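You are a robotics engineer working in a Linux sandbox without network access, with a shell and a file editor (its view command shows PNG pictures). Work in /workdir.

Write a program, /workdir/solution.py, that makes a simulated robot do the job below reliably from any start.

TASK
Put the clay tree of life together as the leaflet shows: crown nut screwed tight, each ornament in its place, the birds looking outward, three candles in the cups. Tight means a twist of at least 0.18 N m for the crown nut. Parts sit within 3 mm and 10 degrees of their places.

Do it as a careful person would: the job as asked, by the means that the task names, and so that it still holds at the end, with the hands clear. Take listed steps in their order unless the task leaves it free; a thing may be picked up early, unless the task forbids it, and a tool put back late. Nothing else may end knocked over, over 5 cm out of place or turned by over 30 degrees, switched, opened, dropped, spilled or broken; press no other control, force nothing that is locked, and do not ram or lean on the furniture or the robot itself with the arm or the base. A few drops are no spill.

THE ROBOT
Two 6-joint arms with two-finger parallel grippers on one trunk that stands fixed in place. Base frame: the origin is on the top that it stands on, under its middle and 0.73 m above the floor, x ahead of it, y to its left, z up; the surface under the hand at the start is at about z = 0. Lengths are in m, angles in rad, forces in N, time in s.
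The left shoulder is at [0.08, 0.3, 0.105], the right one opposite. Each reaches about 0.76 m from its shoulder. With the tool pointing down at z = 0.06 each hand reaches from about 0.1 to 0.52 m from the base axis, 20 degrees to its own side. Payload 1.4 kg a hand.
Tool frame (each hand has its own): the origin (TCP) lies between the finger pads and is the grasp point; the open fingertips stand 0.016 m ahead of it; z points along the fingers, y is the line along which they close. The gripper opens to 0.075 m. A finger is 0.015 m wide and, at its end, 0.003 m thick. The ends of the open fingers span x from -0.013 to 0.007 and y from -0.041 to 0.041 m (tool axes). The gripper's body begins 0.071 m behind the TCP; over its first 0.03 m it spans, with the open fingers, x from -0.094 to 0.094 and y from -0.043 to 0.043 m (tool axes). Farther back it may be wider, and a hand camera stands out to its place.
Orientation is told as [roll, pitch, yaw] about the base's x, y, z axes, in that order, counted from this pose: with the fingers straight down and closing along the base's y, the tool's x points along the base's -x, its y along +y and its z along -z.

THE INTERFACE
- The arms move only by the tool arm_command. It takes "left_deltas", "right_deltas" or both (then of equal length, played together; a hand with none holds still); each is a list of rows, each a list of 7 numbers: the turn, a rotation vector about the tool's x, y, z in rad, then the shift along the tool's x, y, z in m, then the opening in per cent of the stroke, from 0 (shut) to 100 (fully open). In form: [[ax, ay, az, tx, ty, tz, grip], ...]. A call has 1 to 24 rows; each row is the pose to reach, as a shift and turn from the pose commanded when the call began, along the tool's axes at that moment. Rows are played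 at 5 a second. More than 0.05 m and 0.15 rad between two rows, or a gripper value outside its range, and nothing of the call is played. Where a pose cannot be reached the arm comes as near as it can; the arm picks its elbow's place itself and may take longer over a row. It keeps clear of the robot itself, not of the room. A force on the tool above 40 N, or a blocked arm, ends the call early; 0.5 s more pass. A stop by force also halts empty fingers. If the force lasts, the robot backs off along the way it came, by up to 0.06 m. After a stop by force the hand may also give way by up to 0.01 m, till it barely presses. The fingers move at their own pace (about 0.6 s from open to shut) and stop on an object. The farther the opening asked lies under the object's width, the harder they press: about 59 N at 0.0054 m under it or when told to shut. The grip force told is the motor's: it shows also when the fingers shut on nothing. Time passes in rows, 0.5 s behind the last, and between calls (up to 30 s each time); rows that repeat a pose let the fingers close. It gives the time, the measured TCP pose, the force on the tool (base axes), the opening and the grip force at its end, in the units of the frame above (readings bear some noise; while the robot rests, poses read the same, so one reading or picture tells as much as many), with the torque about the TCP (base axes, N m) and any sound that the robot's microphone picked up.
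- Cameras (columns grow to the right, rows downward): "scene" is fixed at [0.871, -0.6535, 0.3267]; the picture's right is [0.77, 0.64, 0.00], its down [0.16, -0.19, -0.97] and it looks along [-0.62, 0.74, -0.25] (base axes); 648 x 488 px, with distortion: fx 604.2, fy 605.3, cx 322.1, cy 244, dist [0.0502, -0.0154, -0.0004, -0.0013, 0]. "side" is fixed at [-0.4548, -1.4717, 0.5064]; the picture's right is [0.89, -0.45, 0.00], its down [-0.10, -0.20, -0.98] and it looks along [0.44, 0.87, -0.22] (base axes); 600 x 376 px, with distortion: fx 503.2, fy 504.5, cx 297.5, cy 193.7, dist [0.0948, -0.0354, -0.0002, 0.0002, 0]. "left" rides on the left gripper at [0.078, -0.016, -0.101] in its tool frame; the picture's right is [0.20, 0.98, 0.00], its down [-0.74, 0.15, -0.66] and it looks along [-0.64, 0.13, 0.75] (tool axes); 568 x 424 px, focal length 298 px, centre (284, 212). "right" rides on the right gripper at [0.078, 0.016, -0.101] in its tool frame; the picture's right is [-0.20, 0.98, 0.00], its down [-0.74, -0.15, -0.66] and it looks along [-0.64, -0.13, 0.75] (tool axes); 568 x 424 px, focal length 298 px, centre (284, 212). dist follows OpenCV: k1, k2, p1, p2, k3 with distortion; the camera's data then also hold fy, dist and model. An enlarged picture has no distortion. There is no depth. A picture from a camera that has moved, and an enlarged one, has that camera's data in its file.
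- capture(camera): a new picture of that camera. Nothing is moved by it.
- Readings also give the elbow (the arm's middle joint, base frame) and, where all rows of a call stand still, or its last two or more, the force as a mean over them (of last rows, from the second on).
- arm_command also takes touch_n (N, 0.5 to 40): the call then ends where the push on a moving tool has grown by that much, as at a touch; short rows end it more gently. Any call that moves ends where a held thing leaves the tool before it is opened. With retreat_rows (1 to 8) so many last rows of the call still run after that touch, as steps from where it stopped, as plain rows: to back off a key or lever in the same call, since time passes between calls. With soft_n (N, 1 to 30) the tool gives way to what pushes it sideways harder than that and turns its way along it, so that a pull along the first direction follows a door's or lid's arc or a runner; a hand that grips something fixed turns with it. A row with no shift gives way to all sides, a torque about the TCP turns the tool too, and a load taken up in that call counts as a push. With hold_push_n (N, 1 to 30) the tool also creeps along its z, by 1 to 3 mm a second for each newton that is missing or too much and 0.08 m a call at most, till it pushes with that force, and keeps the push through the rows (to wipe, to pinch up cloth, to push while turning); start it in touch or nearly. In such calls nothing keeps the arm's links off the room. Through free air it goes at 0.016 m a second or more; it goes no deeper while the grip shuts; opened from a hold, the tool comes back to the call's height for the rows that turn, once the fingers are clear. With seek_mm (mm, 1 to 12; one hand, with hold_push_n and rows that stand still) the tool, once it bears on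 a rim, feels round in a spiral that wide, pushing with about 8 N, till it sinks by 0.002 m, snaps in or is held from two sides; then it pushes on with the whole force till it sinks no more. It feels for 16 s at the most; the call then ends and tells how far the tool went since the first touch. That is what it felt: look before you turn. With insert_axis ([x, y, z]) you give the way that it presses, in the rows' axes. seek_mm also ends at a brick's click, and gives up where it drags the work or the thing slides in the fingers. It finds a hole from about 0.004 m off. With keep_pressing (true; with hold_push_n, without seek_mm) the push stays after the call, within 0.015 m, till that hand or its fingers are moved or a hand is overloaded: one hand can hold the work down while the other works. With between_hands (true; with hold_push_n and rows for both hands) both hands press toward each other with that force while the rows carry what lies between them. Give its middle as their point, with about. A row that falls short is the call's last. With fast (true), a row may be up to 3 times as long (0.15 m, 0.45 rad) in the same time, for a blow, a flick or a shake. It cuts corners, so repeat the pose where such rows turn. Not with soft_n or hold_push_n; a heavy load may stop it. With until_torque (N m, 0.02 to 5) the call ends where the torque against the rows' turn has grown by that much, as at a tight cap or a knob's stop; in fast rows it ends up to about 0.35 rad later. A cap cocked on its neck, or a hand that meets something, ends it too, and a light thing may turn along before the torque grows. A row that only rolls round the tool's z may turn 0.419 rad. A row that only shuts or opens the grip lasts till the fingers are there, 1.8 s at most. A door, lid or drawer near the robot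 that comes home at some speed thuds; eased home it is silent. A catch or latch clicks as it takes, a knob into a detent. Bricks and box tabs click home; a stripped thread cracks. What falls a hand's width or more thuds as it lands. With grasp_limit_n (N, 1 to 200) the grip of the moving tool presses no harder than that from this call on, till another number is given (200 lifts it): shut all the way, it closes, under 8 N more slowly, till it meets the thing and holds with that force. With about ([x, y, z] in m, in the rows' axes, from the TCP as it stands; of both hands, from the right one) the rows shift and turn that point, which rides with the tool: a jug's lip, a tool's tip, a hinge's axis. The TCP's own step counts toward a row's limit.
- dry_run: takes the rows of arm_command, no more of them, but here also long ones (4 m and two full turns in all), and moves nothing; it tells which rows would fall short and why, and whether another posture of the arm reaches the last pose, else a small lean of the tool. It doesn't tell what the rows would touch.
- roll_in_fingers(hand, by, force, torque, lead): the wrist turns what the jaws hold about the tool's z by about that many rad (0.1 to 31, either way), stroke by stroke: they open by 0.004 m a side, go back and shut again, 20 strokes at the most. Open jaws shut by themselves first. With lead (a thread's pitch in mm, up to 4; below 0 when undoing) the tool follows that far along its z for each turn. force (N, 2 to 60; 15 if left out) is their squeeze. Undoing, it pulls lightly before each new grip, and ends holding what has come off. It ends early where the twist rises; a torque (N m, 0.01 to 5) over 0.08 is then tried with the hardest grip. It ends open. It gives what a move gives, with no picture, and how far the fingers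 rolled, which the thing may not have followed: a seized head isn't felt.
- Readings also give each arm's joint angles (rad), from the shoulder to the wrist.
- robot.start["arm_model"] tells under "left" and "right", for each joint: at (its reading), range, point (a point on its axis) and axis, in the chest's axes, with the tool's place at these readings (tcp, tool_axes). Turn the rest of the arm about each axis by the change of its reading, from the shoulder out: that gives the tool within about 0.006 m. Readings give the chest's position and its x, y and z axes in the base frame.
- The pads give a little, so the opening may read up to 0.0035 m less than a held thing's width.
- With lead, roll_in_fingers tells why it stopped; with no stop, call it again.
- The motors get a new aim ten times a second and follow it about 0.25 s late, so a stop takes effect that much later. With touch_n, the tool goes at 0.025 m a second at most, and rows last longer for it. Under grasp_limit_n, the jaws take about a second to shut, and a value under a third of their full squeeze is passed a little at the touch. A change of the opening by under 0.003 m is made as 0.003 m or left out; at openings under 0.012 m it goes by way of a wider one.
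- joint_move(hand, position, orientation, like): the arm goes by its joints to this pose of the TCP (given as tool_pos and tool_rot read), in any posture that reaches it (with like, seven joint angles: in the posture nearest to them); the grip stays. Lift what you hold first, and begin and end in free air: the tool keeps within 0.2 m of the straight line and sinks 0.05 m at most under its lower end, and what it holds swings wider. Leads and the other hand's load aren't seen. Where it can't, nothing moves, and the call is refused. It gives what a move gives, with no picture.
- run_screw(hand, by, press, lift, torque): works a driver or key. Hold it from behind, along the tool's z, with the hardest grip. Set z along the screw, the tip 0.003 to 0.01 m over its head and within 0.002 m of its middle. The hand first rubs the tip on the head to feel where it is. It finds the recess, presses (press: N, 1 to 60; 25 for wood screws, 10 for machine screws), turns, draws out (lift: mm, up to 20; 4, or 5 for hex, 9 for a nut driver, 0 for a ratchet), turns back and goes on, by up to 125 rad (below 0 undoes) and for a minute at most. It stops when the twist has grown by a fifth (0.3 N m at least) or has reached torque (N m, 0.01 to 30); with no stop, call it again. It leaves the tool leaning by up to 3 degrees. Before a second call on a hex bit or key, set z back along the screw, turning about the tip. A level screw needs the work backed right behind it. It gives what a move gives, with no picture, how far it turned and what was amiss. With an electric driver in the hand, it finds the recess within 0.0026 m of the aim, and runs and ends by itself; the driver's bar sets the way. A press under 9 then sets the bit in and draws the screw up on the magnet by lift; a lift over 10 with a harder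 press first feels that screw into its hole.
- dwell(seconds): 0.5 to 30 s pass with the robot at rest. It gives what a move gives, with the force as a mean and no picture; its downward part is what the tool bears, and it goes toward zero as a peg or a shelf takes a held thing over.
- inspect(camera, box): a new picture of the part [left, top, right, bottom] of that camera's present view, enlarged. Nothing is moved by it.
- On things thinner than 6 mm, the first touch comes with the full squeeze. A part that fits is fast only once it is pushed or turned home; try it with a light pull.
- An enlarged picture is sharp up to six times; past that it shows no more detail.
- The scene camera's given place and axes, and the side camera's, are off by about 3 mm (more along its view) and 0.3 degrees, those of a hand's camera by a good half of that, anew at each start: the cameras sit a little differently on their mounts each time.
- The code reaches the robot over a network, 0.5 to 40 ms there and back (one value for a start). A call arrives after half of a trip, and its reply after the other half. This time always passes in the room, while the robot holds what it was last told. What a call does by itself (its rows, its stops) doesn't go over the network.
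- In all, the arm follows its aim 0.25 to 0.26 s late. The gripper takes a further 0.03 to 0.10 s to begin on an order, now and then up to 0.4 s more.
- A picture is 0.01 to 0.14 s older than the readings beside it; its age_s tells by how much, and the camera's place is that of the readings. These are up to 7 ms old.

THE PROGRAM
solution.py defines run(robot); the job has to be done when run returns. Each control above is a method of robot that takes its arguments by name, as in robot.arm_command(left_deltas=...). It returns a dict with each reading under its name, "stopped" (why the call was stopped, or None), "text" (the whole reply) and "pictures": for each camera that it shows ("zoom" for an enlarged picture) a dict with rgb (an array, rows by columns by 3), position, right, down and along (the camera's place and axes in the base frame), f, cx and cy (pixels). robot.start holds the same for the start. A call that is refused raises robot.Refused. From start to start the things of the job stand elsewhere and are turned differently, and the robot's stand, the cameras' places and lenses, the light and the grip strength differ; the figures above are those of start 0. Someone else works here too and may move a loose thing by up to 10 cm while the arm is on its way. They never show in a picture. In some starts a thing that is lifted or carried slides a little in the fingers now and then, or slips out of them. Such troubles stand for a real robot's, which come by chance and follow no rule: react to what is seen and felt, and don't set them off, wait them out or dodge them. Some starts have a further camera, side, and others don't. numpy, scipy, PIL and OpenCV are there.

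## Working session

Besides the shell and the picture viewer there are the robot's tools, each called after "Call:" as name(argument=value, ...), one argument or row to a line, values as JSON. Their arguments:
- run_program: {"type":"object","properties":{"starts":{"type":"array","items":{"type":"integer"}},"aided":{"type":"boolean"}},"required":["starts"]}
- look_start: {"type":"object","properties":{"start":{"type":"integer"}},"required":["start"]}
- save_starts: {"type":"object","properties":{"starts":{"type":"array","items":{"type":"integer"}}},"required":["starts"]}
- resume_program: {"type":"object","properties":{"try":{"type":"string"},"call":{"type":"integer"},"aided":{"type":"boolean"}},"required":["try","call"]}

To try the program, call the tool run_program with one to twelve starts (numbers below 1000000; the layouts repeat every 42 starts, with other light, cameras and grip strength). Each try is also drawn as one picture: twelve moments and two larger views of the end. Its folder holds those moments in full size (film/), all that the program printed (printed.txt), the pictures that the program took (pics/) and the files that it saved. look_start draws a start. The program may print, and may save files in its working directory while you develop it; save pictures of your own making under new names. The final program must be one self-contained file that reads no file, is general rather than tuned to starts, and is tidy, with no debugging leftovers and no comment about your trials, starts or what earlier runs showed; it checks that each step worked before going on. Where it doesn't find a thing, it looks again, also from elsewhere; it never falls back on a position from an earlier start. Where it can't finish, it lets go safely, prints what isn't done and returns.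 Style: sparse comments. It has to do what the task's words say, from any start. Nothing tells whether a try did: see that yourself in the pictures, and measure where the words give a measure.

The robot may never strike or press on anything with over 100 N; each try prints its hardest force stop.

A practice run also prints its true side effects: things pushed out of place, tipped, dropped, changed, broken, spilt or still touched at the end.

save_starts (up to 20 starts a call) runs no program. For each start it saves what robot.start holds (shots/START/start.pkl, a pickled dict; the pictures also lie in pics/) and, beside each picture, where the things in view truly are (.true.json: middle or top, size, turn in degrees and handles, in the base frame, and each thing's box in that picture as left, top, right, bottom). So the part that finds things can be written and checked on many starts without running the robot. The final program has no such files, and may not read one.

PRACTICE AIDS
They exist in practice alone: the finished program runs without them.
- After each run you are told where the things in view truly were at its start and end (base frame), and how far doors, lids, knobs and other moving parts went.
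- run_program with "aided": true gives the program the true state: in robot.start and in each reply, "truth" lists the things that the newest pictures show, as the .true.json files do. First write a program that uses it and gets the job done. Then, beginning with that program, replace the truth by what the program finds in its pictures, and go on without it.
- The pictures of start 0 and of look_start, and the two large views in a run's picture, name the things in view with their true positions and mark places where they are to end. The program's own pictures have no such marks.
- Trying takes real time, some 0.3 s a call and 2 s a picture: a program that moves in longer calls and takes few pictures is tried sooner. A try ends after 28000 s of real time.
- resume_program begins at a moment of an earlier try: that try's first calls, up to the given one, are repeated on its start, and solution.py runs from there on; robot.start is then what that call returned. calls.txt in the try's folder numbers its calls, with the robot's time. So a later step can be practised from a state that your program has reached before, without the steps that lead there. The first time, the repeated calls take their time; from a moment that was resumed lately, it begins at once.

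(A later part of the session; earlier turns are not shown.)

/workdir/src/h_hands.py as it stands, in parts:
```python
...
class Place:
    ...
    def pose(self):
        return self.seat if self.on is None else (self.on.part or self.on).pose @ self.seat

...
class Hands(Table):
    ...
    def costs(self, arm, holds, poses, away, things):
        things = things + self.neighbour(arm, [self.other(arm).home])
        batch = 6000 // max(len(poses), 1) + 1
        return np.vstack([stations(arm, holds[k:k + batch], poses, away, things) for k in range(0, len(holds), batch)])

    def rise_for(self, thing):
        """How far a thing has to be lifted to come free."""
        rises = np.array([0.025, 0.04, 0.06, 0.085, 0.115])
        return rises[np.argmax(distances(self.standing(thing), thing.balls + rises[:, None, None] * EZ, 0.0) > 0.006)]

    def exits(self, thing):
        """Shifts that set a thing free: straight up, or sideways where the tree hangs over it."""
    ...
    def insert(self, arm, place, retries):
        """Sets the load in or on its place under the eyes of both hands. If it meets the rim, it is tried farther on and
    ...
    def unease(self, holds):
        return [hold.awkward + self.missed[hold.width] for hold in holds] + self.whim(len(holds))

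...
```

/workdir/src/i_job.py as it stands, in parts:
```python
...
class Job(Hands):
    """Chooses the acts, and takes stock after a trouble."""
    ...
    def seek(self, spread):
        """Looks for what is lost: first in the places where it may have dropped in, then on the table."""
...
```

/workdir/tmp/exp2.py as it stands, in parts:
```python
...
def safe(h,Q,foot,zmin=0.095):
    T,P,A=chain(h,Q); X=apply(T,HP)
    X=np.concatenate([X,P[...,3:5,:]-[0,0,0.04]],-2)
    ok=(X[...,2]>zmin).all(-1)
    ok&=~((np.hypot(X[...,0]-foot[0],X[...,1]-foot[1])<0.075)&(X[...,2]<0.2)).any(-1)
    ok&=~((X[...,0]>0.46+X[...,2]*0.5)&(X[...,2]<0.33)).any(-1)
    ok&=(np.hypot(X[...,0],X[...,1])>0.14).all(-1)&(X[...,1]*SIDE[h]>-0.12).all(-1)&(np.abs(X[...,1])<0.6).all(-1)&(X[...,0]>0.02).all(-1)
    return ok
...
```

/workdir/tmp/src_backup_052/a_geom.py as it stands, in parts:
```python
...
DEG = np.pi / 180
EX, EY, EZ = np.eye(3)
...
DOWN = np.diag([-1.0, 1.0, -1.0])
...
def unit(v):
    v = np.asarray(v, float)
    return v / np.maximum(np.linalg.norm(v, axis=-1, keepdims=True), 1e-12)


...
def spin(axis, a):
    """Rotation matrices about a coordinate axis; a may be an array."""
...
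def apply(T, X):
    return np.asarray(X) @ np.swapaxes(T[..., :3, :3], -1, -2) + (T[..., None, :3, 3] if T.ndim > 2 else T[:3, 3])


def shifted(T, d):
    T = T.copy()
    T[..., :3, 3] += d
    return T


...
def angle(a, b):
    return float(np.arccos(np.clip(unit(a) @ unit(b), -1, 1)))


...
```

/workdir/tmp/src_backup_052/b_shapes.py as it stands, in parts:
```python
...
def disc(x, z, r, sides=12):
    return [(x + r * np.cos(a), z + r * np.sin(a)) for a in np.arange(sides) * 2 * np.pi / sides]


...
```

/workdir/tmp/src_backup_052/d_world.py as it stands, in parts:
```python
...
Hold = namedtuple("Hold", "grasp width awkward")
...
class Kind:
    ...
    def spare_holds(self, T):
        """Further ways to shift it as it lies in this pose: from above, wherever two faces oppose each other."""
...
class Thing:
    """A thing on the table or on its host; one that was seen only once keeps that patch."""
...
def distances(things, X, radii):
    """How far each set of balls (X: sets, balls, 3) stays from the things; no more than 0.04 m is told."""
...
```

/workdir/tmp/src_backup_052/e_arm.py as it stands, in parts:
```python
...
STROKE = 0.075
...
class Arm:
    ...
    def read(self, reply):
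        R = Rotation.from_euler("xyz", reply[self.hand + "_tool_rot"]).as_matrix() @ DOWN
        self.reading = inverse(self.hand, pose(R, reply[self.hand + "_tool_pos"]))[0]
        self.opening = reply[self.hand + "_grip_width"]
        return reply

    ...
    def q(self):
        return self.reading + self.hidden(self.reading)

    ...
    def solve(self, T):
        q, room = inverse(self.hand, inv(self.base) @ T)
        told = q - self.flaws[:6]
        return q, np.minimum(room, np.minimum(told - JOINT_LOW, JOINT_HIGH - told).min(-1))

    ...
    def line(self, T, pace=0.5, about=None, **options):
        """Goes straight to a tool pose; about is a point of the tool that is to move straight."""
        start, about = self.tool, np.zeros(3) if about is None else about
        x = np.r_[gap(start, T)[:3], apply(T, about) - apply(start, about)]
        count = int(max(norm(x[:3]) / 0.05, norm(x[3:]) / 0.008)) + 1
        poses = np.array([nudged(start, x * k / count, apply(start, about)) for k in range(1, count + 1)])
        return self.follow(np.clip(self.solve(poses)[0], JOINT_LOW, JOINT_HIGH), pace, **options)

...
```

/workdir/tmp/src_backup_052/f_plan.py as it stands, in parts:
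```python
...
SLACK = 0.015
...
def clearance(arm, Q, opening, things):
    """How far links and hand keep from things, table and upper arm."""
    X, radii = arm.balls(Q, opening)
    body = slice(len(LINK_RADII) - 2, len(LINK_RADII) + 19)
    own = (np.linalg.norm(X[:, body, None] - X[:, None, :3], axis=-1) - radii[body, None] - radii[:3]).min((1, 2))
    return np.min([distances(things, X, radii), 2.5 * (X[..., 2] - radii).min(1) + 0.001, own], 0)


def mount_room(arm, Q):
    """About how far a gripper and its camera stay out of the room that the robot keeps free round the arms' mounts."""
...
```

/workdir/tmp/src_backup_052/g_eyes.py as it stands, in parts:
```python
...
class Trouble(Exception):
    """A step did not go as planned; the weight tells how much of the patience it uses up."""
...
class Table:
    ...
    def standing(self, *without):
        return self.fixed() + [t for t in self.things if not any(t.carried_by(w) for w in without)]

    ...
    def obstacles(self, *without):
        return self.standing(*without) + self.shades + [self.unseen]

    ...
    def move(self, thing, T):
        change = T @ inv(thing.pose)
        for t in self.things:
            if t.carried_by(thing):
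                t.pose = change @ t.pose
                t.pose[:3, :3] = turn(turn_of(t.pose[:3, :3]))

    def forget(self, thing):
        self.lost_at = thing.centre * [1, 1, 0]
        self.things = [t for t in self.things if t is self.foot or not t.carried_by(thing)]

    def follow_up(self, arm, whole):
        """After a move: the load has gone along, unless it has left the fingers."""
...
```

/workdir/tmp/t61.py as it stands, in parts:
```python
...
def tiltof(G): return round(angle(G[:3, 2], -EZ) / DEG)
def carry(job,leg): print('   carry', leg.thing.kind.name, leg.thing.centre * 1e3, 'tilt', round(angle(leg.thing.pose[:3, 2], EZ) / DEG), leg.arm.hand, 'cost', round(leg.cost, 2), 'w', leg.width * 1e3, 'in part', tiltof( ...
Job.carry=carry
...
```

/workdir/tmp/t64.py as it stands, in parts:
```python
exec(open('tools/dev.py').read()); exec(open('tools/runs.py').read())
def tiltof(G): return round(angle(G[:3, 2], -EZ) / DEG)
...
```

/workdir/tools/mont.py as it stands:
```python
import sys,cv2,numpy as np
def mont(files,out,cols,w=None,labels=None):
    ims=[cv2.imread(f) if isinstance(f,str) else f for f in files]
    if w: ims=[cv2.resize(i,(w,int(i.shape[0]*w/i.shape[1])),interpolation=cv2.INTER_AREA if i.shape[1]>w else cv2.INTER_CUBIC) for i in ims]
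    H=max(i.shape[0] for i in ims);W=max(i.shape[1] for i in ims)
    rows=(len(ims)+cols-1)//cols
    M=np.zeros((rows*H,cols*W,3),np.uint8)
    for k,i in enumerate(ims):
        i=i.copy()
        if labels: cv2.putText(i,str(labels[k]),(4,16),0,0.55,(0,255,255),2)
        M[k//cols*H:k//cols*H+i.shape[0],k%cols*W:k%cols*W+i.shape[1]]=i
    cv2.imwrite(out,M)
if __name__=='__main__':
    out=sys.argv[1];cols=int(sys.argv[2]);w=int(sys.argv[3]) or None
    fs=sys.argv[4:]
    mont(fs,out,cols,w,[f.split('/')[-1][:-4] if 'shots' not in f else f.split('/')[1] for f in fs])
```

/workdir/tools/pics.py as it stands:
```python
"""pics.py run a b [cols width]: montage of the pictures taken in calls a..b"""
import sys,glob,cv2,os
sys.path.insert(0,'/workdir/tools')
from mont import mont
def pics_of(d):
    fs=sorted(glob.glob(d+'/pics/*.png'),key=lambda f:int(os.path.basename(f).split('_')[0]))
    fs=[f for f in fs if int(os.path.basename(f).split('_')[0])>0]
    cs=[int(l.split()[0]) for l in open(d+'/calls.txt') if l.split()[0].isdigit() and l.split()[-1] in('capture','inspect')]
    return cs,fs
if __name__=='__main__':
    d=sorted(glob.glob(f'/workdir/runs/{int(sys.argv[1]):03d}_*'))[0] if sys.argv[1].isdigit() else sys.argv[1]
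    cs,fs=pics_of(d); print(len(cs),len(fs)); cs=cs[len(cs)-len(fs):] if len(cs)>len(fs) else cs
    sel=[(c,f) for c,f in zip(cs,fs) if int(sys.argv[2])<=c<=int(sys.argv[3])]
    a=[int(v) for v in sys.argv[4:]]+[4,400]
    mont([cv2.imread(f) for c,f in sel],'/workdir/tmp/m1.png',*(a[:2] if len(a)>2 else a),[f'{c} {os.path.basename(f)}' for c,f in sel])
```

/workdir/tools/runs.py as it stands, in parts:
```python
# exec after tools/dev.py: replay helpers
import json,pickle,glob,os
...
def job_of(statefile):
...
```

```bash
cd /workdir; cp -r src tmp/src_backup_054; grep -n "def disc" -A4 src/*.py; cat > tmp/e52.py <<'EOF'
import sys; sys.path.insert(0,'tools'); from ed import sub
sub('d','''    def resting(self, R):
''','''    def rakes(self, T, way):
        """Ways to stand one finger of the wide open hand behind it, so as to draw it along the table this way."""
        reach, middle, found = (apply(T, self.points) - apply(T, self.centre)) @ way, apply(T, self.centre), []
        middle = np.r_[middle[:2], min(middle[2], 0.012)] + (reach.min() - 0.004 + STROKE / 2) * way
        for side, tilt in itertools.product((-1, 1), range(-50, 51, 10)):
            R = spin(2, np.arctan2(way[1], way[0]) + side * np.pi / 2) @ DOWN @ spin(1, -tilt * DEG)
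            tip = middle + R[:, 2] * (0.003 + 0.006 * abs(R[2, 0]) - middle[2]) / R[2, 2]
            found.append(Hold(inv(T) @ pose(R, tip - 0.016 * R[:, 2]), STROKE - SLACK, abs(tilt) / 90))
        return found if np.ptp(reach) < STROKE - 0.012 else []

    def resting(self, R):
''')
sub('f','''    cost[ok] += 150 * np.maximum(0.012 - mount_room(arm, Q[0][ok]), 0)
''','''    cost[ok] += np.interp(mount_room(arm, Q[0][ok]), [-0.05, 0, 0.012], [24, 1.8, 0])
''')
sub('h','''    def exits(self, thing):
        """Shifts that set a thing free: straight up, or sideways where the tree hangs over it."""
        def free(away, things, start=0 * EZ):
            clear = distances(things, thing.balls + start + np.linspace(0, 1, 10)[:, None, None] * away, 0.0)
            return clear.min() > min(clear[0], 0.005) - 0.0015

        up, tree = self.rise_for(thing) * EZ, [t for t in self.standing(thing) if t.host]
        if free(up, tree):
            return [up]
        sideways = np.c_[disc(0, 0, 0.055), np.full(12, 0.006)]
        return [d for d in sideways if free(d, self.standing(thing)) and free(up, tree, d)] or [up]
''','''    def exits(self, thing):
        """Shifts that set a thing free: straight up, or sideways where the tree hangs over it."""
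        up, tree = self.rise_for(thing) * EZ, [t for t in self.standing(thing) if t.host]
        if passes(thing.balls, up, tree):
            return [up]
        sideways = np.c_[disc(0, 0, 0.055), np.full(12, 0.006)]
        return [d for d in sideways if passes(thing.balls, d, self.standing(thing)) and passes(thing.balls + d, up, tree)] or [up]

    def access(self, thing, holds, things):
        """The least cost of taking a thing where it lies."""
        return min(self.costs(arm, holds, thing.pose @ thing.kind.copies, 0.025 * EZ, things).min() for arm in self.arms)
''')
sub('d','''LINK_RADII = ''','''def passes(X, shift, things):
    """Whether points can be shifted straight without coming closer to the things than is safe."""
    clear = distances(things, X + np.linspace(0, 1, 10)[:, None, None] * shift, 0.0)
    return clear.min() > min(clear[0], 0.005) - 0.0015


LINK_RADII = ''')
sub('i','''        def access(holds, things):
            return min(self.costs(arm, holds, thing.pose @ thing.kind.copies, 0.025 * EZ, things).min() for arm in self.arms)

''','')
sub('i','''        if np.isinf(access(holds, rest)):
            holds = holds + thing.kind.spare_holds(thing.pose)
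        cost = access(holds, rest + [ghost])
        return cost > 2.5 and cost > access(holds, rest) + 1
''','''        if np.isinf(self.access(thing, holds, rest)):
            holds = holds + thing.kind.spare_holds(thing.pose)
        cost = self.access(thing, holds, rest + [ghost])
        return cost > 2.5 and cost > self.access(thing, holds, rest) + 1
''')
sub('i','''    def fill(self, place):
''','''    def rake(self, thing):
        """Draws a small thing that is hard to take into the open with one finger, if that promises to help; tells whether so."""
        kind, things = thing.kind, self.obstacles(thing)
        holds = kind.holds + (kind.spare_holds(thing.pose) if thing.pose[2, 2] < 0.9 else [])
        now, options = self.access(thing, holds, things), []
        for shift in np.c_[disc(0, 0, 0.05), np.zeros(12)] if now > 5 and kind.radius < 0.04 else []:
            rakes = kind.rakes(thing.pose, unit(shift))
            if rakes and passes(thing.balls, shift, self.standing(thing)):
                after = min(self.access(Thing(kind, shifted(thing.pose, shift)), holds, things), 8) + self.unease(rakes)
                options += [(cost, arm, hold, shift) for arm in self.arms
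                            for cost, hold in zip(self.costs(arm, rakes, thing.pose[None], shift, things)[:, 0] + after, rakes)]
        cost, arm, hold, shift = min(options, key=lambda option: option[0], default=[np.inf] * 4)
        if cost > min(now + 2, 16):
            return False
        with self.hand_at(arm, thing, hold.grasp, hold.width) as start:
            self.follow_up(arm, arm.line(shifted(start, shift), 0.25, free=False, touch_n=20))
            self.move(thing, shifted(thing.pose, shift))
        self.forget(thing)
        self.seek(0.06)
        return True

    def fill(self, place):
''')
sub('i','''        if np.isfinite(leg.cost):
            return self.carry(leg)
        for thing in parts:
''','''        if any(self.rake(thing) for thing in parts):
            return
        if np.isfinite(leg.cost):
            return self.carry(leg)
        for thing in parts:
''')
EOF
python tmp/e52.py; cat > tmp/t65.py <<'EOF'
exec(open('tools/dev.py').read()); exec(open('tools/runs.py').read())
import time
def tiltof(G): return round(angle(G[:3, 2], -EZ) / DEG)
def carry(job,leg): print('   carry', leg.thing.kind.name, leg.thing.centre * 1e3, 'tilt', round(angle(leg.thing.pose[:3, 2], EZ) / DEG), leg.arm.hand, 'cost', round(leg.cost, 2), 'w', round(leg.width * 1e3), 'in part', tiltof(leg.grasp), 'on table', tiltof(leg.thing.pose @ leg.grasp), '->', leg.end.name,flush=True)
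Job.carry=carry
def hand_at(job,arm,thing,grasp,width):
    L=sys._getframe(1).f_locals; T=thing.pose@grasp; q=arm.solve(T)[0]
    print('   rake',thing.centre*1e3,arm.hand,'now %.1f cost %.1f'%(L['now'],L['cost']),L['shift']*1e3,T[:3,2],T[:3,3]*1e3,'room',mount_room(arm,q[None])*1e3,'clear',clearance(arm,q[None],STROKE,job.obstacles(thing))*1e3); raise Trouble('done')
Job.hand_at=hand_at
for a in sys.argv[1:]:
    f,lee=(a.split(':')+['0'])[:2]; job=job_of(f); job.leeway=float(lee); name=os.path.basename(f)[:-4].split('_fill_')[1].replace('_',' '); t0=time.time(); print(a)
    try: job.fill(job.named[name])
    except Trouble as e: print('   trouble',e)
    print('   ',round(time.time()-t0),'s')
EOF
R=runs/054_start2216; (python tmp/t65.py runs/054_start2306/state_0719_fill*.pkl $(ls runs/054_start2530/*fill_yellow*.pkl | head -2) > tmp/o1.txt 2>&1 &); python tmp/t65.py $R/state_0423_fill*.pkl $R/state_0494_fill*.pkl $R/state_0509_fill_orange_flower.pkl:0.01; sleep 60; cat tmp/o1.txt
```

```text
src/b_shapes.py:54:def disc(x, z, r, sides=12):
src/b_shapes.py-55-    return [(x + r * np.cos(a), z + r * np.sin(a)) for a in np.arange(sides) * 2 * np.pi / sides]
src/b_shapes.py-56-
src/b_shapes.py-57-
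src/b_shapes.py-58-def leaf(x, z, slope, length, width):
runs/054_start2216/state_0423_fill_orange_flower.pkl
   carry orange flower [ 65.18 165.33  17.7 ] tilt 0 left cost 8.52 w 30 in part 40 on table 40 -> free spot
    50 s
runs/054_start2216/state_0494_fill_orange_flower.pkl
   rake [ 71.53 175.45  10.8 ] left now inf cost 13.6 [50.  0.  0.] [-0.    0.34 -0.94] [ 93.36 172.07  20.09] room [-16.92] clear [4.59]
   trouble done
    12 s
runs/054_start2216/state_0509_fill_orange_flower.pkl:0.01
   carry orange flower [ 72.41 175.37  10.8 ] tilt 59 left cost 20.15 w 28 in part 82 on table 30 -> free spot
    25 s
runs/054_start2306/state_0719_fill_teal_bird.pkl
   carry teal bird [ 91.38 162.67   7.2 ] tilt 90 left cost 7.86 w 26 in part 90 on table 0 -> free spot
    4 s
runs/054_start2530/state_0935_fill_yellow_bird.pkl
   trouble the yellow bird cannot be reached
    12 s
runs/054_start2530/state_0948_fill_yellow_bird.pkl
   rake [236.13 251.84  14.7 ] left now inf cost 6.9 [ -0. -50.   0.] [ 0.34 -0.   -0.94] [233.18 236.36  20.09] room [8.7] clear [2.1]
   trouble done
    11 s
```

```bash
cd /workdir && ls && wc -l src/*.py && diff -r src tmp/src_backup_054 | head -200
```

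```text
pics
runs
shots
solution.py
src
start0
tmp
tools
   174 src/a_geom.py
   163 src/b_shapes.py
   397 src/c_vision.py
   263 src/d_world.py
   206 src/e_arm.py
   136 src/f_plan.py
   399 src/g_eyes.py
   471 src/h_hands.py
   406 src/i_job.py
  2615 total
diff -r src/d_world.py tmp/src_backup_054/d_world.py
129,138d128
<     def rakes(self, T, way):
<         """Ways to stand one finger of the wide open hand behind it, so as to draw it along the table this way."""
<         reach, middle, found = (apply(T, self.points) - apply(T, self.centre)) @ way, apply(T, self.centre), []
<         middle = np.r_[middle[:2], min(middle[2], 0.012)] + (reach.min() - 0.004 + STROKE / 2) * way
<         for side, tilt in itertools.product((-1, 1), range(-50, 51, 10)):
<             R = spin(2, np.arctan2(way[1], way[0]) + side * np.pi / 2) @ DOWN @ spin(1, -tilt * DEG)
<             tip = middle + R[:, 2] * (0.003 + 0.006 * abs(R[2, 0]) - middle[2]) / R[2, 2]
<             found.append(Hold(inv(T) @ pose(R, tip - 0.016 * R[:, 2]), STROKE - SLACK, abs(tilt) / 90))
<         return found if np.ptp(reach) < STROKE - 0.012 else []
< 
245,250d234
< 
< 
< def passes(X, shift, things):
<     """Whether points can be shifted straight without coming closer to the things than is safe."""
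<     clear = distances(things, X + np.linspace(0, 1, 10)[:, None, None] * shift, 0.0)
<     return clear.min() > min(clear[0], 0.005) - 0.0015
diff -r src/f_plan.py tmp/src_backup_054/f_plan.py
81c81
<     cost[ok] += np.interp(mount_room(arm, Q[0][ok]), [-0.05, 0, 0.012], [24, 1.8, 0])
---
>     cost[ok] += 150 * np.maximum(0.012 - mount_room(arm, Q[0][ok]), 0)
diff -r src/h_hands.py tmp/src_backup_054/h_hands.py
57a58,61
>         def free(away, things, start=0 * EZ):
>             clear = distances(things, thing.balls + start + np.linspace(0, 1, 10)[:, None, None] * away, 0.0)
>             return clear.min() > min(clear[0], 0.005) - 0.0015
> 
59c63
<         if passes(thing.balls, up, tree):
---
>         if free(up, tree):
62,66c66
<         return [d for d in sideways if passes(thing.balls, d, self.standing(thing)) and passes(thing.balls + d, up, tree)] or [up]
< 
<     def access(self, thing, holds, things):
<         """The least cost of taking a thing where it lies."""
<         return min(self.costs(arm, holds, thing.pose @ thing.kind.copies, 0.025 * EZ, things).min() for arm in self.arms)
---
>         return [d for d in sideways if free(d, self.standing(thing)) and free(up, tree, d)] or [up]
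diff -r src/i_job.py tmp/src_backup_054/i_job.py
128a129,131
>         def access(holds, things):
>             return min(self.costs(arm, holds, thing.pose @ thing.kind.copies, 0.025 * EZ, things).min() for arm in self.arms)
> 
135c138
<         if np.isinf(self.access(thing, holds, rest)):
---
>         if np.isinf(access(holds, rest)):
137,138c140,141
<         cost = self.access(thing, holds, rest + [ghost])
<         return cost > 2.5 and cost > self.access(thing, holds, rest) + 1
---
>         cost = access(holds, rest + [ghost])
>         return cost > 2.5 and cost > access(holds, rest) + 1
149,169d151
<     def rake(self, thing):
<         """Draws a small thing that is hard to take into the open with one finger, if that promises to help; tells whether so."""
<         kind, things = thing.kind, self.obstacles(thing)
<         holds = kind.holds + (kind.spare_holds(thing.pose) if thing.pose[2, 2] < 0.9 else [])
<         now, options = self.access(thing, holds, things), []
<         for shift in np.c_[disc(0, 0, 0.05), np.zeros(12)] if now > 5 and kind.radius < 0.04 else []:
<             rakes = kind.rakes(thing.pose, unit(shift))
<             if rakes and passes(thing.balls, shift, self.standing(thing)):
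<                 after = min(self.access(Thing(kind, shifted(thing.pose, shift)), holds, things), 8) + self.unease(rakes)
<                 options += [(cost, arm, hold, shift) for arm in self.arms
<                             for cost, hold in zip(self.costs(arm, rakes, thing.pose[None], shift, things)[:, 0] + after, rakes)]
<         cost, arm, hold, shift = min(options, key=lambda option: option[0], default=[np.inf] * 4)
<         if cost > min(now + 2, 16):
<             return False
<         with self.hand_at(arm, thing, hold.grasp, hold.width) as start:
<             self.follow_up(arm, arm.line(shifted(start, shift), 0.25, free=False, touch_n=20))
<             self.move(thing, shifted(thing.pose, shift))
<         self.forget(thing)
<         self.seek(0.06)
<         return True
< 
198,199d179
<         if any(self.rake(thing) for thing in parts):
<             return
```

```bash
cd /workdir && cat src/i_job.py
```

```text
# ---------------------------------------------------------------- the job

Leg = namedtuple("Leg", "cost arm thing grasp width end")


def leaflet_steps(kinds):
    """The leaflet's steps (mm). The foot's -y is its front and its -x the left."""
    def step(name, kind, host, at, depth, yaw=0.0):
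        steps.append(Place(name, kinds[kind], pose(spin(2, yaw), np.array(at) * MM), host, depth * MM))
        return steps[-1]

    steps = []
    base = step("foot", "foot", None, (0, 0, 0), 0)
    sides = (("left", -1), ("right", 1))
    for kind, row, y in (("pomegranate", "front", -41), ("cactus", "back", 41)):
        for side, s in sides:
            step(f"{row} {side} {kind}", kind, base, (36 * s, y, 21.6), 15.3)
    long = step("long bough", "long bough", base, (0, 0, 50.5), 98.5)
    for kind, (side, s) in zip(("pink flower", "orange flower"), sides):
        step(kind, kind, long, (90 * s, 0, 18.5), 15.3)
    middle = step("bead", "bead", base, (0, 0, 76.3), 72.7)
    short = step("short bough", "short bough", base, (0, 0, 112.2), 36.8)
    crown = step("crown nut", "crown nut", base, (0, 0, 144), 5)
    for low, high in ((long, middle), (middle, short), (short, crown)):
        low.above, high.below = high, low
    for kind, (side, s) in zip(("teal bird", "yellow bird"), sides):
        step(kind, kind, short, (52 * s, 0, 26.5), 15, np.pi * (s < 0))
    step("top candle", "candle", crown, (0, 0, 18), 16)
    for side, s in sides:
        step(f"{side} candle", "candle", long, (135 * s, 0, 38), 16)
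    return steps


class Job(Hands):
    """Chooses the acts, and takes stock after a trouble."""

    def __init__(self, robot):
        super().__init__(robot)
        self.steps = leaflet_steps(self.kinds)
        self.named = {place.name: place for place in self.steps}
        self.kit = [place.kind for place in self.steps]
        self.surveyed = self.stand_chosen = self.tight = self.reviewed = False
        self.turns, self.setbacks = Counter(), (Trouble, robot.Refused, ValueError)

    def ghosts(self, before=None):
        """The parts that are still to come, up to a place."""
        return [Thing(p.kind, p.pose) for p in itertools.takewhile(lambda p: p is not before, self.steps) if not p.part]

    def swept(self):
        """Where the long bough may get to when the tree turns along with the nut."""
        place = self.named["long bough"]
        return [Thing(place.kind, swivelled(place.pose, -a * DEG)) for a in (15, 30, 45) if not self.tight]

    def free_spots(self, thing, count):
        """Random lays on the table, away from everything and from the tree to come."""
        kind, rng, same = thing.kind, self.rng, thing.kind.resting(thing.pose[:3, :3])
        halfway = [lay for lay in kind.halfway if lay[0][2, 2] > same[2, 2] + 0.15]
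        lays, rests, laid = map(np.array, zip(*kind.lays, *halfway, (same, same, 6.5)))
        pick = rng.integers(len(lays), size=20 * count)
        at = rng.uniform([0.13, -0.5, 0], [0.48, 0.5, 0], (len(pick), 3))
        frames = pose(spin(2, rng.uniform(0, 2 * np.pi, len(pick))), at)
        spots, rests = frames @ lays[pick], frames @ rests[pick]
        ghosts = [g for g in self.ghosts() + self.swept() if thing is not self.foot]
        X = apply(spots, kind.balls[::3])
        tight = np.maximum(0.032 - distances(self.standing(thing) + ghosts, X, 0.0), 0)
        free = np.flatnonzero((tight < 0.018) & (beyond(self.yard, X).max(1) < 0.01))
        free = free[np.argsort(tight[free], kind="stable")[:count]]
        crowd = 0.04 - distances(self.loose(thing), at[free, None], 0.05)
        return spots[free], rests[free], laid[pick[free]] + 15 * crowd + 200 * tight[free]

    def route(self, thing, place, direct, batches, without=()):
        """The first leg of the cheapest way to a place: straight there, or to a spot from where it goes on better."""
        kind, things = thing.kind, self.obstacles(thing, *without)
        ways, extra = place.ways()
        later = things + self.ghosts(place)
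        holds = kind.holds + (kind.spare_holds(thing.pose) if batches and thing.pose[2, 2] < 0.9 else [])
        unease = self.unease(holds)
        taking = np.min([[self.costs(arm, holds, thing.pose @ kind.copies, away, things) for arm in self.arms]
                         for away in self.exits(thing)], 0)
        take = taking.min(2) + unease + self.whim((2, 1))
        put = np.array([(self.costs(arm, holds, ways, place.rise * EZ, later) + extra).min(1) for arm in self.arms])
        put += [[self.unwatched(arm, place.pose[:3, 3]) * bool(place.on)] for arm in self.arms]
        put[:, len(kind.holds):] = np.inf

        def at(spots, other_end):
            poses = (spots[:, None] @ kind.copies).reshape(-1, 4, 4)
            cost = np.full((*take.shape, len(poses)), np.inf)
            for arm, row, wanted in zip(self.arms, cost, np.isfinite(other_end)):
                if wanted.any():
                    row[wanted] = self.costs(arm, list(itertools.compress(holds, wanted)), poses, 0.025 * EZ, later)
            return cost.reshape(*take.shape, len(spots), len(kind.copies)).min(3)

        totals, ends = [take + put + (0 if direct else np.inf)], [place]
        hopeless = np.isinf(take.min()) or direct and np.isinf(put.min())
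        for _ in range(0 if hopeless else batches):
            spots, rests, laid = self.free_spots(thing, 40)
            there, again = at(spots, take), at(rests, put)
            onward = (again + (put + unease)[..., None]).min((0, 1))
            onward = np.minimum(onward, 9 + 2 * np.minimum(there, again).min(1).clip(0, 2).sum(0))
            totals += list(np.moveaxis(take[..., None] + there + onward + laid + 1.0, 2, 0))
            ends += [Place("free spot", kind, spot) for spot in spots]
            if np.min(totals) < 6.5:
                break
        k, a, g = np.unravel_index(np.argmin(totals), np.shape(totals))
        return Leg(totals[k][a, g], self.arms[a], thing, kind.copies[np.argmin(taking[a, g])] @ holds[g].grasp, holds[g].width, ends[k])

    def carry(self, leg):
        for place in self.steps[1:]:
            if place.part is leg.thing:
                place.part = leg.thing.host = None
        self.take(leg.arm, leg.thing, leg.grasp, leg.width)
        if leg.end.on is None:
            self.set_down(leg.arm, leg.end)
            return self.seek(0.06)
        for retries in range(3):
            try:
                return self.insert(leg.arm, leg.end, retries)
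            except Trouble as trouble:
                if not leg.arm.load or retries == 2 or isinstance(trouble, NoWay):
                    raise
            self.withdraw(leg.arm)
            self.find_foot()
            self.look_at_load(leg.arm)

    def shut_in(self, thing, ghost):
        """Whether a part to come would touch a loose thing or keep the hands from it."""
        if norm(thing.centre - ghost.centre) > thing.kind.radius + ghost.kind.radius + 0.1:
            return False
        if distances([ghost], thing.balls[None], 0.0)[0] < 0.006 + 0.12 * ghost.kind.radius:
            return True
        rest = self.fixed() + [t for t in self.things if t.host or t is self.foot and t.kind is not ghost.kind]
        holds = thing.kind.holds
        if np.isinf(self.access(thing, holds, rest)):
            holds = holds + thing.kind.spare_holds(thing.pose)
        cost = self.access(thing, holds, rest + [ghost])
        return cost > 2.5 and cost > self.access(thing, holds, rest) + 1

    def move_aside(self, things):
        """Moves the first of the things that can be moved; tells whether there was one."""
        for thing in things:
            leg = self.route(thing, next(p for p in self.steps[::-1] if p.kind is thing.kind), False, 3)
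            if np.isfinite(leg.cost):
                self.carry(leg)
                return True
        return False

    def rake(self, thing):
        """Draws a small thing that is hard to take into the open with one finger, if that promises to help; tells whether so."""
        kind, things = thing.kind, self.obstacles(thing)
        holds = kind.holds + (kind.spare_holds(thing.pose) if thing.pose[2, 2] < 0.9 else [])
        now, options = self.access(thing, holds, things), []
        for shift in np.c_[disc(0, 0, 0.05), np.zeros(12)] if now > 5 and kind.radius < 0.04 else []:
            rakes = kind.rakes(thing.pose, unit(shift))
            if rakes and passes(thing.balls, shift, self.standing(thing)):
                after = min(self.access(Thing(kind, shifted(thing.pose, shift)), holds, things), 8) + self.unease(rakes)
                options += [(cost, arm, hold, shift) for arm in self.arms
                            for cost, hold in zip(self.costs(arm, rakes, thing.pose[None], shift, things)[:, 0] + after, rakes)]
        cost, arm, hold, shift = min(options, key=lambda option: option[0], default=[np.inf] * 4)
        if cost > min(now + 2, 16):
            return False
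        with self.hand_at(arm, thing, hold.grasp, hold.width) as start:
            self.follow_up(arm, arm.line(shifted(start, shift), 0.25, free=False, touch_n=20))
            self.move(thing, shifted(thing.pose, shift))
        self.forget(thing)
        self.seek(0.06)
        return True

    def fill(self, place):
        """Makes one move toward filling a place."""
        def best(batches, without=()):
            legs = []
            for part in parts:
                self.rng = np.random.default_rng(seed)  # the same spots each time, so that the costs compare
                legs.append(self.route(part, place, True, batches, without))
            return min(legs, key=lambda leg: leg.cost)

        if not any(t.kind is place.kind for t in self.things if t.host is None):
            self.seek(0.45)
        parts, ghost = [t for t in self.things if t.kind is place.kind and t.host is None], Thing(place.kind, place.pose)
        others, seed = self.loose(*parts), self.rng.integers(10 ** 9)
        if not parts:
            raise Lost(f"no {place.kind.name} is to be found")
        if self.move_aside(t for t in others if self.shut_in(t, ghost)):
            return
        if any(distances([ghost], t.balls[None], 0.0)[0] < 0.002 for t in others):
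            raise NoWay("a thing that cannot be moved is in the way")
        for batches, enough in ((0, 4.5), (4, 8.0)):
            leg = best(batches)
            if leg.cost < enough:
                return self.carry(leg)
        later = [p.part for p in self.steps[self.steps.index(place):] if p.part and not p.above and not p.below]
        near = sorted(others + later, key=lambda t: min(norm(t.centre - u.centre) for u in parts + [ghost]) - t.kind.radius)
        for without in [[t] for t in near[:8]] + [near[:4]]:
            if best(2, without).cost < leg.cost - 2.5 and self.move_aside(without):
                return
        if any(self.rake(thing) for thing in parts):
            return
        if np.isfinite(leg.cost):
            return self.carry(leg)
        for thing in parts:
            self.forget(thing)
        self.leeway = min(self.leeway + 0.01, 0.03)
        raise NoWay(f"the {place.kind.name} cannot be reached")

    def choose_stand(self):
        """Where the foot is to stand: facing the robot, handy for both arms, with little to be cleared away."""
        grid = np.mgrid[0.18:0.42:0.012, -0.42:0.421:0.012, -120:-59:15].reshape(3, -1).T
        facing = pose(spin(2, -np.pi / 2))
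        stands = np.concatenate([[self.foot.kind.like(self.foot.pose, facing)], pose(spin(2, grid[:, 2] * DEG), grid * [1, 1, 0])])
        x, y, moved = stands[:, 0, 3], stands[:, 1, 3], np.arange(len(stands)) > 0
        cost = ((x - 0.3) / 0.11) ** 4 + np.hypot(y, 0.1) / 0.08 + ((heading(stands) + np.pi / 2) / 0.7) ** 2 + moved + self.whim(len(x))
        cost += 15 * np.maximum(0.35 - cdist(stands[:, :3, 3], list(BASE.values())).min(1), 0)
        base, boughs = apply(stands, np.zeros((1, 3)) + 0.01 * EZ), apply(stands, np.outer(np.linspace(-0.14, 0.14, 9), EX) + 0.075 * EZ)
        rim = base + np.c_[disc(0, 0, 0.074, 24), np.zeros(24)]
        cost += 50 * moved * (distances(self.fixed(), rim, 0.0) < 0.012) + 50 * (distances(self.fixed(), boughs, 0.025) < 0.015)
        cost += 40 * (0.04 - distances([t for t in self.fixed() if "rack" not in t.kind.name], boughs, 0.11)).clip(0.0)
        cost += 100 * np.maximum(beyond(self.yard, np.hstack([rim, boughs])).max(1) - 0.01, 0)
        for thing in self.loose():
            upright = thing.kind.pinned and thing.pose[2, 2] > 0.9
            local = apply(inv(stands), thing.balls[::4])
            in_way = moved & (np.linalg.norm(local[..., :2], axis=-1).min(1) < 0.095)
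            for yaw, name in ((0, "long bough"), (-30, "crown nut")):
                if self.kit.index(thing.kind) > self.steps.index(self.named[name]):
                    in_way |= (np.abs(local @ spin(2, yaw * DEG))[..., :2] < [0.18, 0.045]).all(2).any(1)
            cost += (0.8 + 1.2 * upright) * in_way
        best = np.argsort(cost)[:300]
        for place in (self.named["long bough"], self.named["short bough"]):
            holds, poses = place.kind.holds, (stands[best, None] @ place.seat @ place.kind.copies).reshape(-1, 4, 4)
            put = np.min([self.costs(arm, holds, poses, place.rise * EZ, self.fixed() + [self.unseen]) for arm in self.arms], 0)
            cost[best] += 2 * (put + self.unease(holds)[:, None]).min(0).reshape(len(best), -1).min(1).clip(0, 20)
        self.steps[0].seat, self.stand_chosen = stands[best[np.argmin(cost[best])]], True

    def stand_foot(self, place):
        if not self.stand_chosen:
            self.choose_stand()
        off = gap(self.foot.kind.like(self.foot.pose, place.pose), place.pose)
        if norm(off[3:]) > 0.015 or abs(off[2]) > 0.15:
            return self.fill(place)
        self.move(self.foot, levelled(self.foot.kind.like(self.foot.pose, place.pose), self.foot.kind.centre / 4))
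        if norm(self.foot.pose[:3, 3] - self.arms[0].sightings[-1][3][:3, 3]) > 0.04:
            return self.learn_both(3)
        place.part = self.foot

    def screw(self, place):
        if not self.move_aside(t for t in self.loose() if any(self.shut_in(t, ghost) for ghost in self.swept())):
            self.tighten(place)
            self.tight = True

    def straighten(self, place):
        self.turns[place] += 1
        self.face(place)

    def check(self, place, trusted=True):
        """Looks at a placed part from up to three sides. One that is not on its seat counts as loose or lost."""
        thing, tried = place.part, []
        for arm in sorted(self.arms * 2, key=lambda arm: self.rng.random())[:3]:
            self.park(self.other(arm))
            Q, rays = self.viewpoints(arm, thing.centre, 0.18, 0.45, [thing], (10, 55))
            cost = 0.3 * np.linalg.norm((Q - arm.q) * JOINT_EFFORT, axis=1) + sum(3 * rays @ ray for ray, _ in tried)
            if len(Q) and self.visit(arm, Q[np.argmin(cost)]):
                good, fit = self.sits(self.sight([arm], place, thing, True), place)
                if good:
                    return
                tried.append((rays[np.argmin(cost)], fit))
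        if tried or not trusted:
            thing.host, plain = None, [fit for _, fit in tried if fit.score > 0.55]
            if plain:
                self.move(thing, max(plain, key=lambda fit: fit.score).pose)
            else:
                self.forget(thing)
            for p in self.steps:
                if p.part and p.part.carried_by(thing):
                    p.part = None

    def look_over(self):
        """Looks at the placed parts with both hands, and more closely at what stays in doubt."""
        doubtful, middle = [p for p in self.steps[1:] if p.part], self.foot.centre + 0.03 * EZ
        for arm in self.arms:
            self.park(self.other(arm))
            Q, rays = self.viewpoints(arm, middle, 0.3, 0.45, self.things, (25, 55))
            cost = 0.3 * np.linalg.norm((Q - arm.q) * JOINT_EFFORT, axis=1) + 2 * np.abs(rays @ self.foot.pose[:3, 0])
            if len(Q) and self.visit(arm, Q[np.argmin(cost)]):
                view = self.look(arm, np.vstack([p.part.points for p in self.steps if p.part]), 0.01)
                doubtful = [p for p in doubtful if not self.sits([view], p)[0]]
        for place in doubtful:
            if place.part:
                self.check(place)

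    def review(self, _):
        self.look_over()
        self.reviewed = self.next_task()[0] == self.review

    # ------------------------------------------------------------ after a trouble

    def withdraw(self, arm):
        """Takes an arm home, with its load if it has one, and sets its command anew."""
        if arm.load and distances(self.standing(arm.load), arm.load.balls[None], 0.0)[0] < 0.004:
            self.bear(arm, arm.load.pose, self.rise_for(arm.load))
        self.travel(arm, arm.home)
        arm.jump(arm.home)
        self.follow_up(arm, True)

    def lay_aside(self, arm):
        spots, _, laid = self.free_spots(arm.load, 300)
        poses = (spots[:, None] @ arm.load.kind.copies).reshape(-1, 4, 4)
        cost = self.holding_costs(arm, poses, 0.025).reshape(len(spots), -1).min(1) + laid
        self.set_down(arm, Place("free spot", arm.load.kind, spots[np.argmin(cost)]))

    def seek(self, spread):
        """Looks for what is lost: first in the places where it may have dropped in, then on the table."""
        if not self.missing():
            return
        near = self.lost_at
        for place in self.steps[1:]:
            if place.way is not None and not place.part and place.on.part and place.kind in self.missing():
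                place.part = Thing(place.kind, place.pose @ place.way)
                place.part.host = place.on.part
                self.things.append(place.part)
                self.check(place, False)
        self.shades = self.ghosts() if self.steps[0].part else []
        try:
            with self.wary(0.085):
                self.search(near, spread)
        finally:
            self.shades = []
        self.fence_in()

    def recover(self, place):
        """Frees the hands, then finds again the foot, the part last worked on (all, if the tree has shifted) and whatever is lost."""
        before = self.foot.centre
        with self.wary(0.085):
            for arm in sorted(self.arms, key=lambda arm: arm.load is not None):
                self.withdraw(arm)
        self.find_foot()
        for arm in self.arms:
            if arm.load:
                self.lay_aside(arm)
        if place.on and place.part:
            self.check(place)
        if any(p.part for p in self.steps[1:]) and norm(self.foot.centre - before) > 0.01:
            self.look_over()
        if self.surveyed:
            self.seek(0.12)
        self.stand_chosen = False

    # ------------------------------------------------------------ the course of the work

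    def begin(self, _):
        for arm in self.arms:
            arm.jump(arm.home)
        self.survey()
        self.surveyed = True

    def next_task(self):
        if not self.surveyed:
            return self.begin, self.steps[0]
        for place in self.steps:
            if not place.part:
                return (self.fill if place.on else self.stand_foot), place
            if place is self.named["crown nut"] and not self.tight:
                return self.screw, place
            free_to_turn = self.turns[place] < 8 if place.above is None else self.turns[place] < 2 and not place.above.part
            if place.on and free_to_turn and abs(place.askew) > 4.5 * DEG:
                return self.straighten, place
        return self.review, self.steps[0]

    def work(self):
        """Works through the steps, trying other ways after a trouble, till all is done or it has been tried enough."""
        acts, troubles, shaken = Counter(), Counter(), None
        while not self.reviewed and sum(troubles.values()) < 60:
            task, place = (self.recover, shaken) if shaken else self.next_task()
            acts[place] += 1
            if acts[place] > 50 or troubles[place] > 16:
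                break
            self.failures = troubles[place]
            if not self.failures:
                self.leeway, self.arms[0].mishaps, self.arms[1].mishaps = 0.0, [], []
            try:
                task(place)
                shaken = None
            except self.setbacks as trouble:
                print(f"{place.name}: {trouble}")
                troubles[place] += getattr(trouble, "weight", 1)
                shaken = place

    def finish(self):
        """Lets go of what is still held, takes the hands away and tells what is not done."""
        for arm in self.arms:
            with suppress(*self.setbacks):
                if arm.load:
                    self.lay_aside(arm)
            with suppress(*self.setbacks):
                self.park(arm)
        left = [p.name for p in self.steps if not p.part or p.on and abs(p.askew) > 10 * DEG]
        left += ["tightening the crown nut"] * (not self.tight)
        print("Not done: " + ", ".join(left) if left else "The tree of life is put together.")


def run(robot):
    job = Job(robot)
    try:
        job.work()
    finally:
        job.finish()
```

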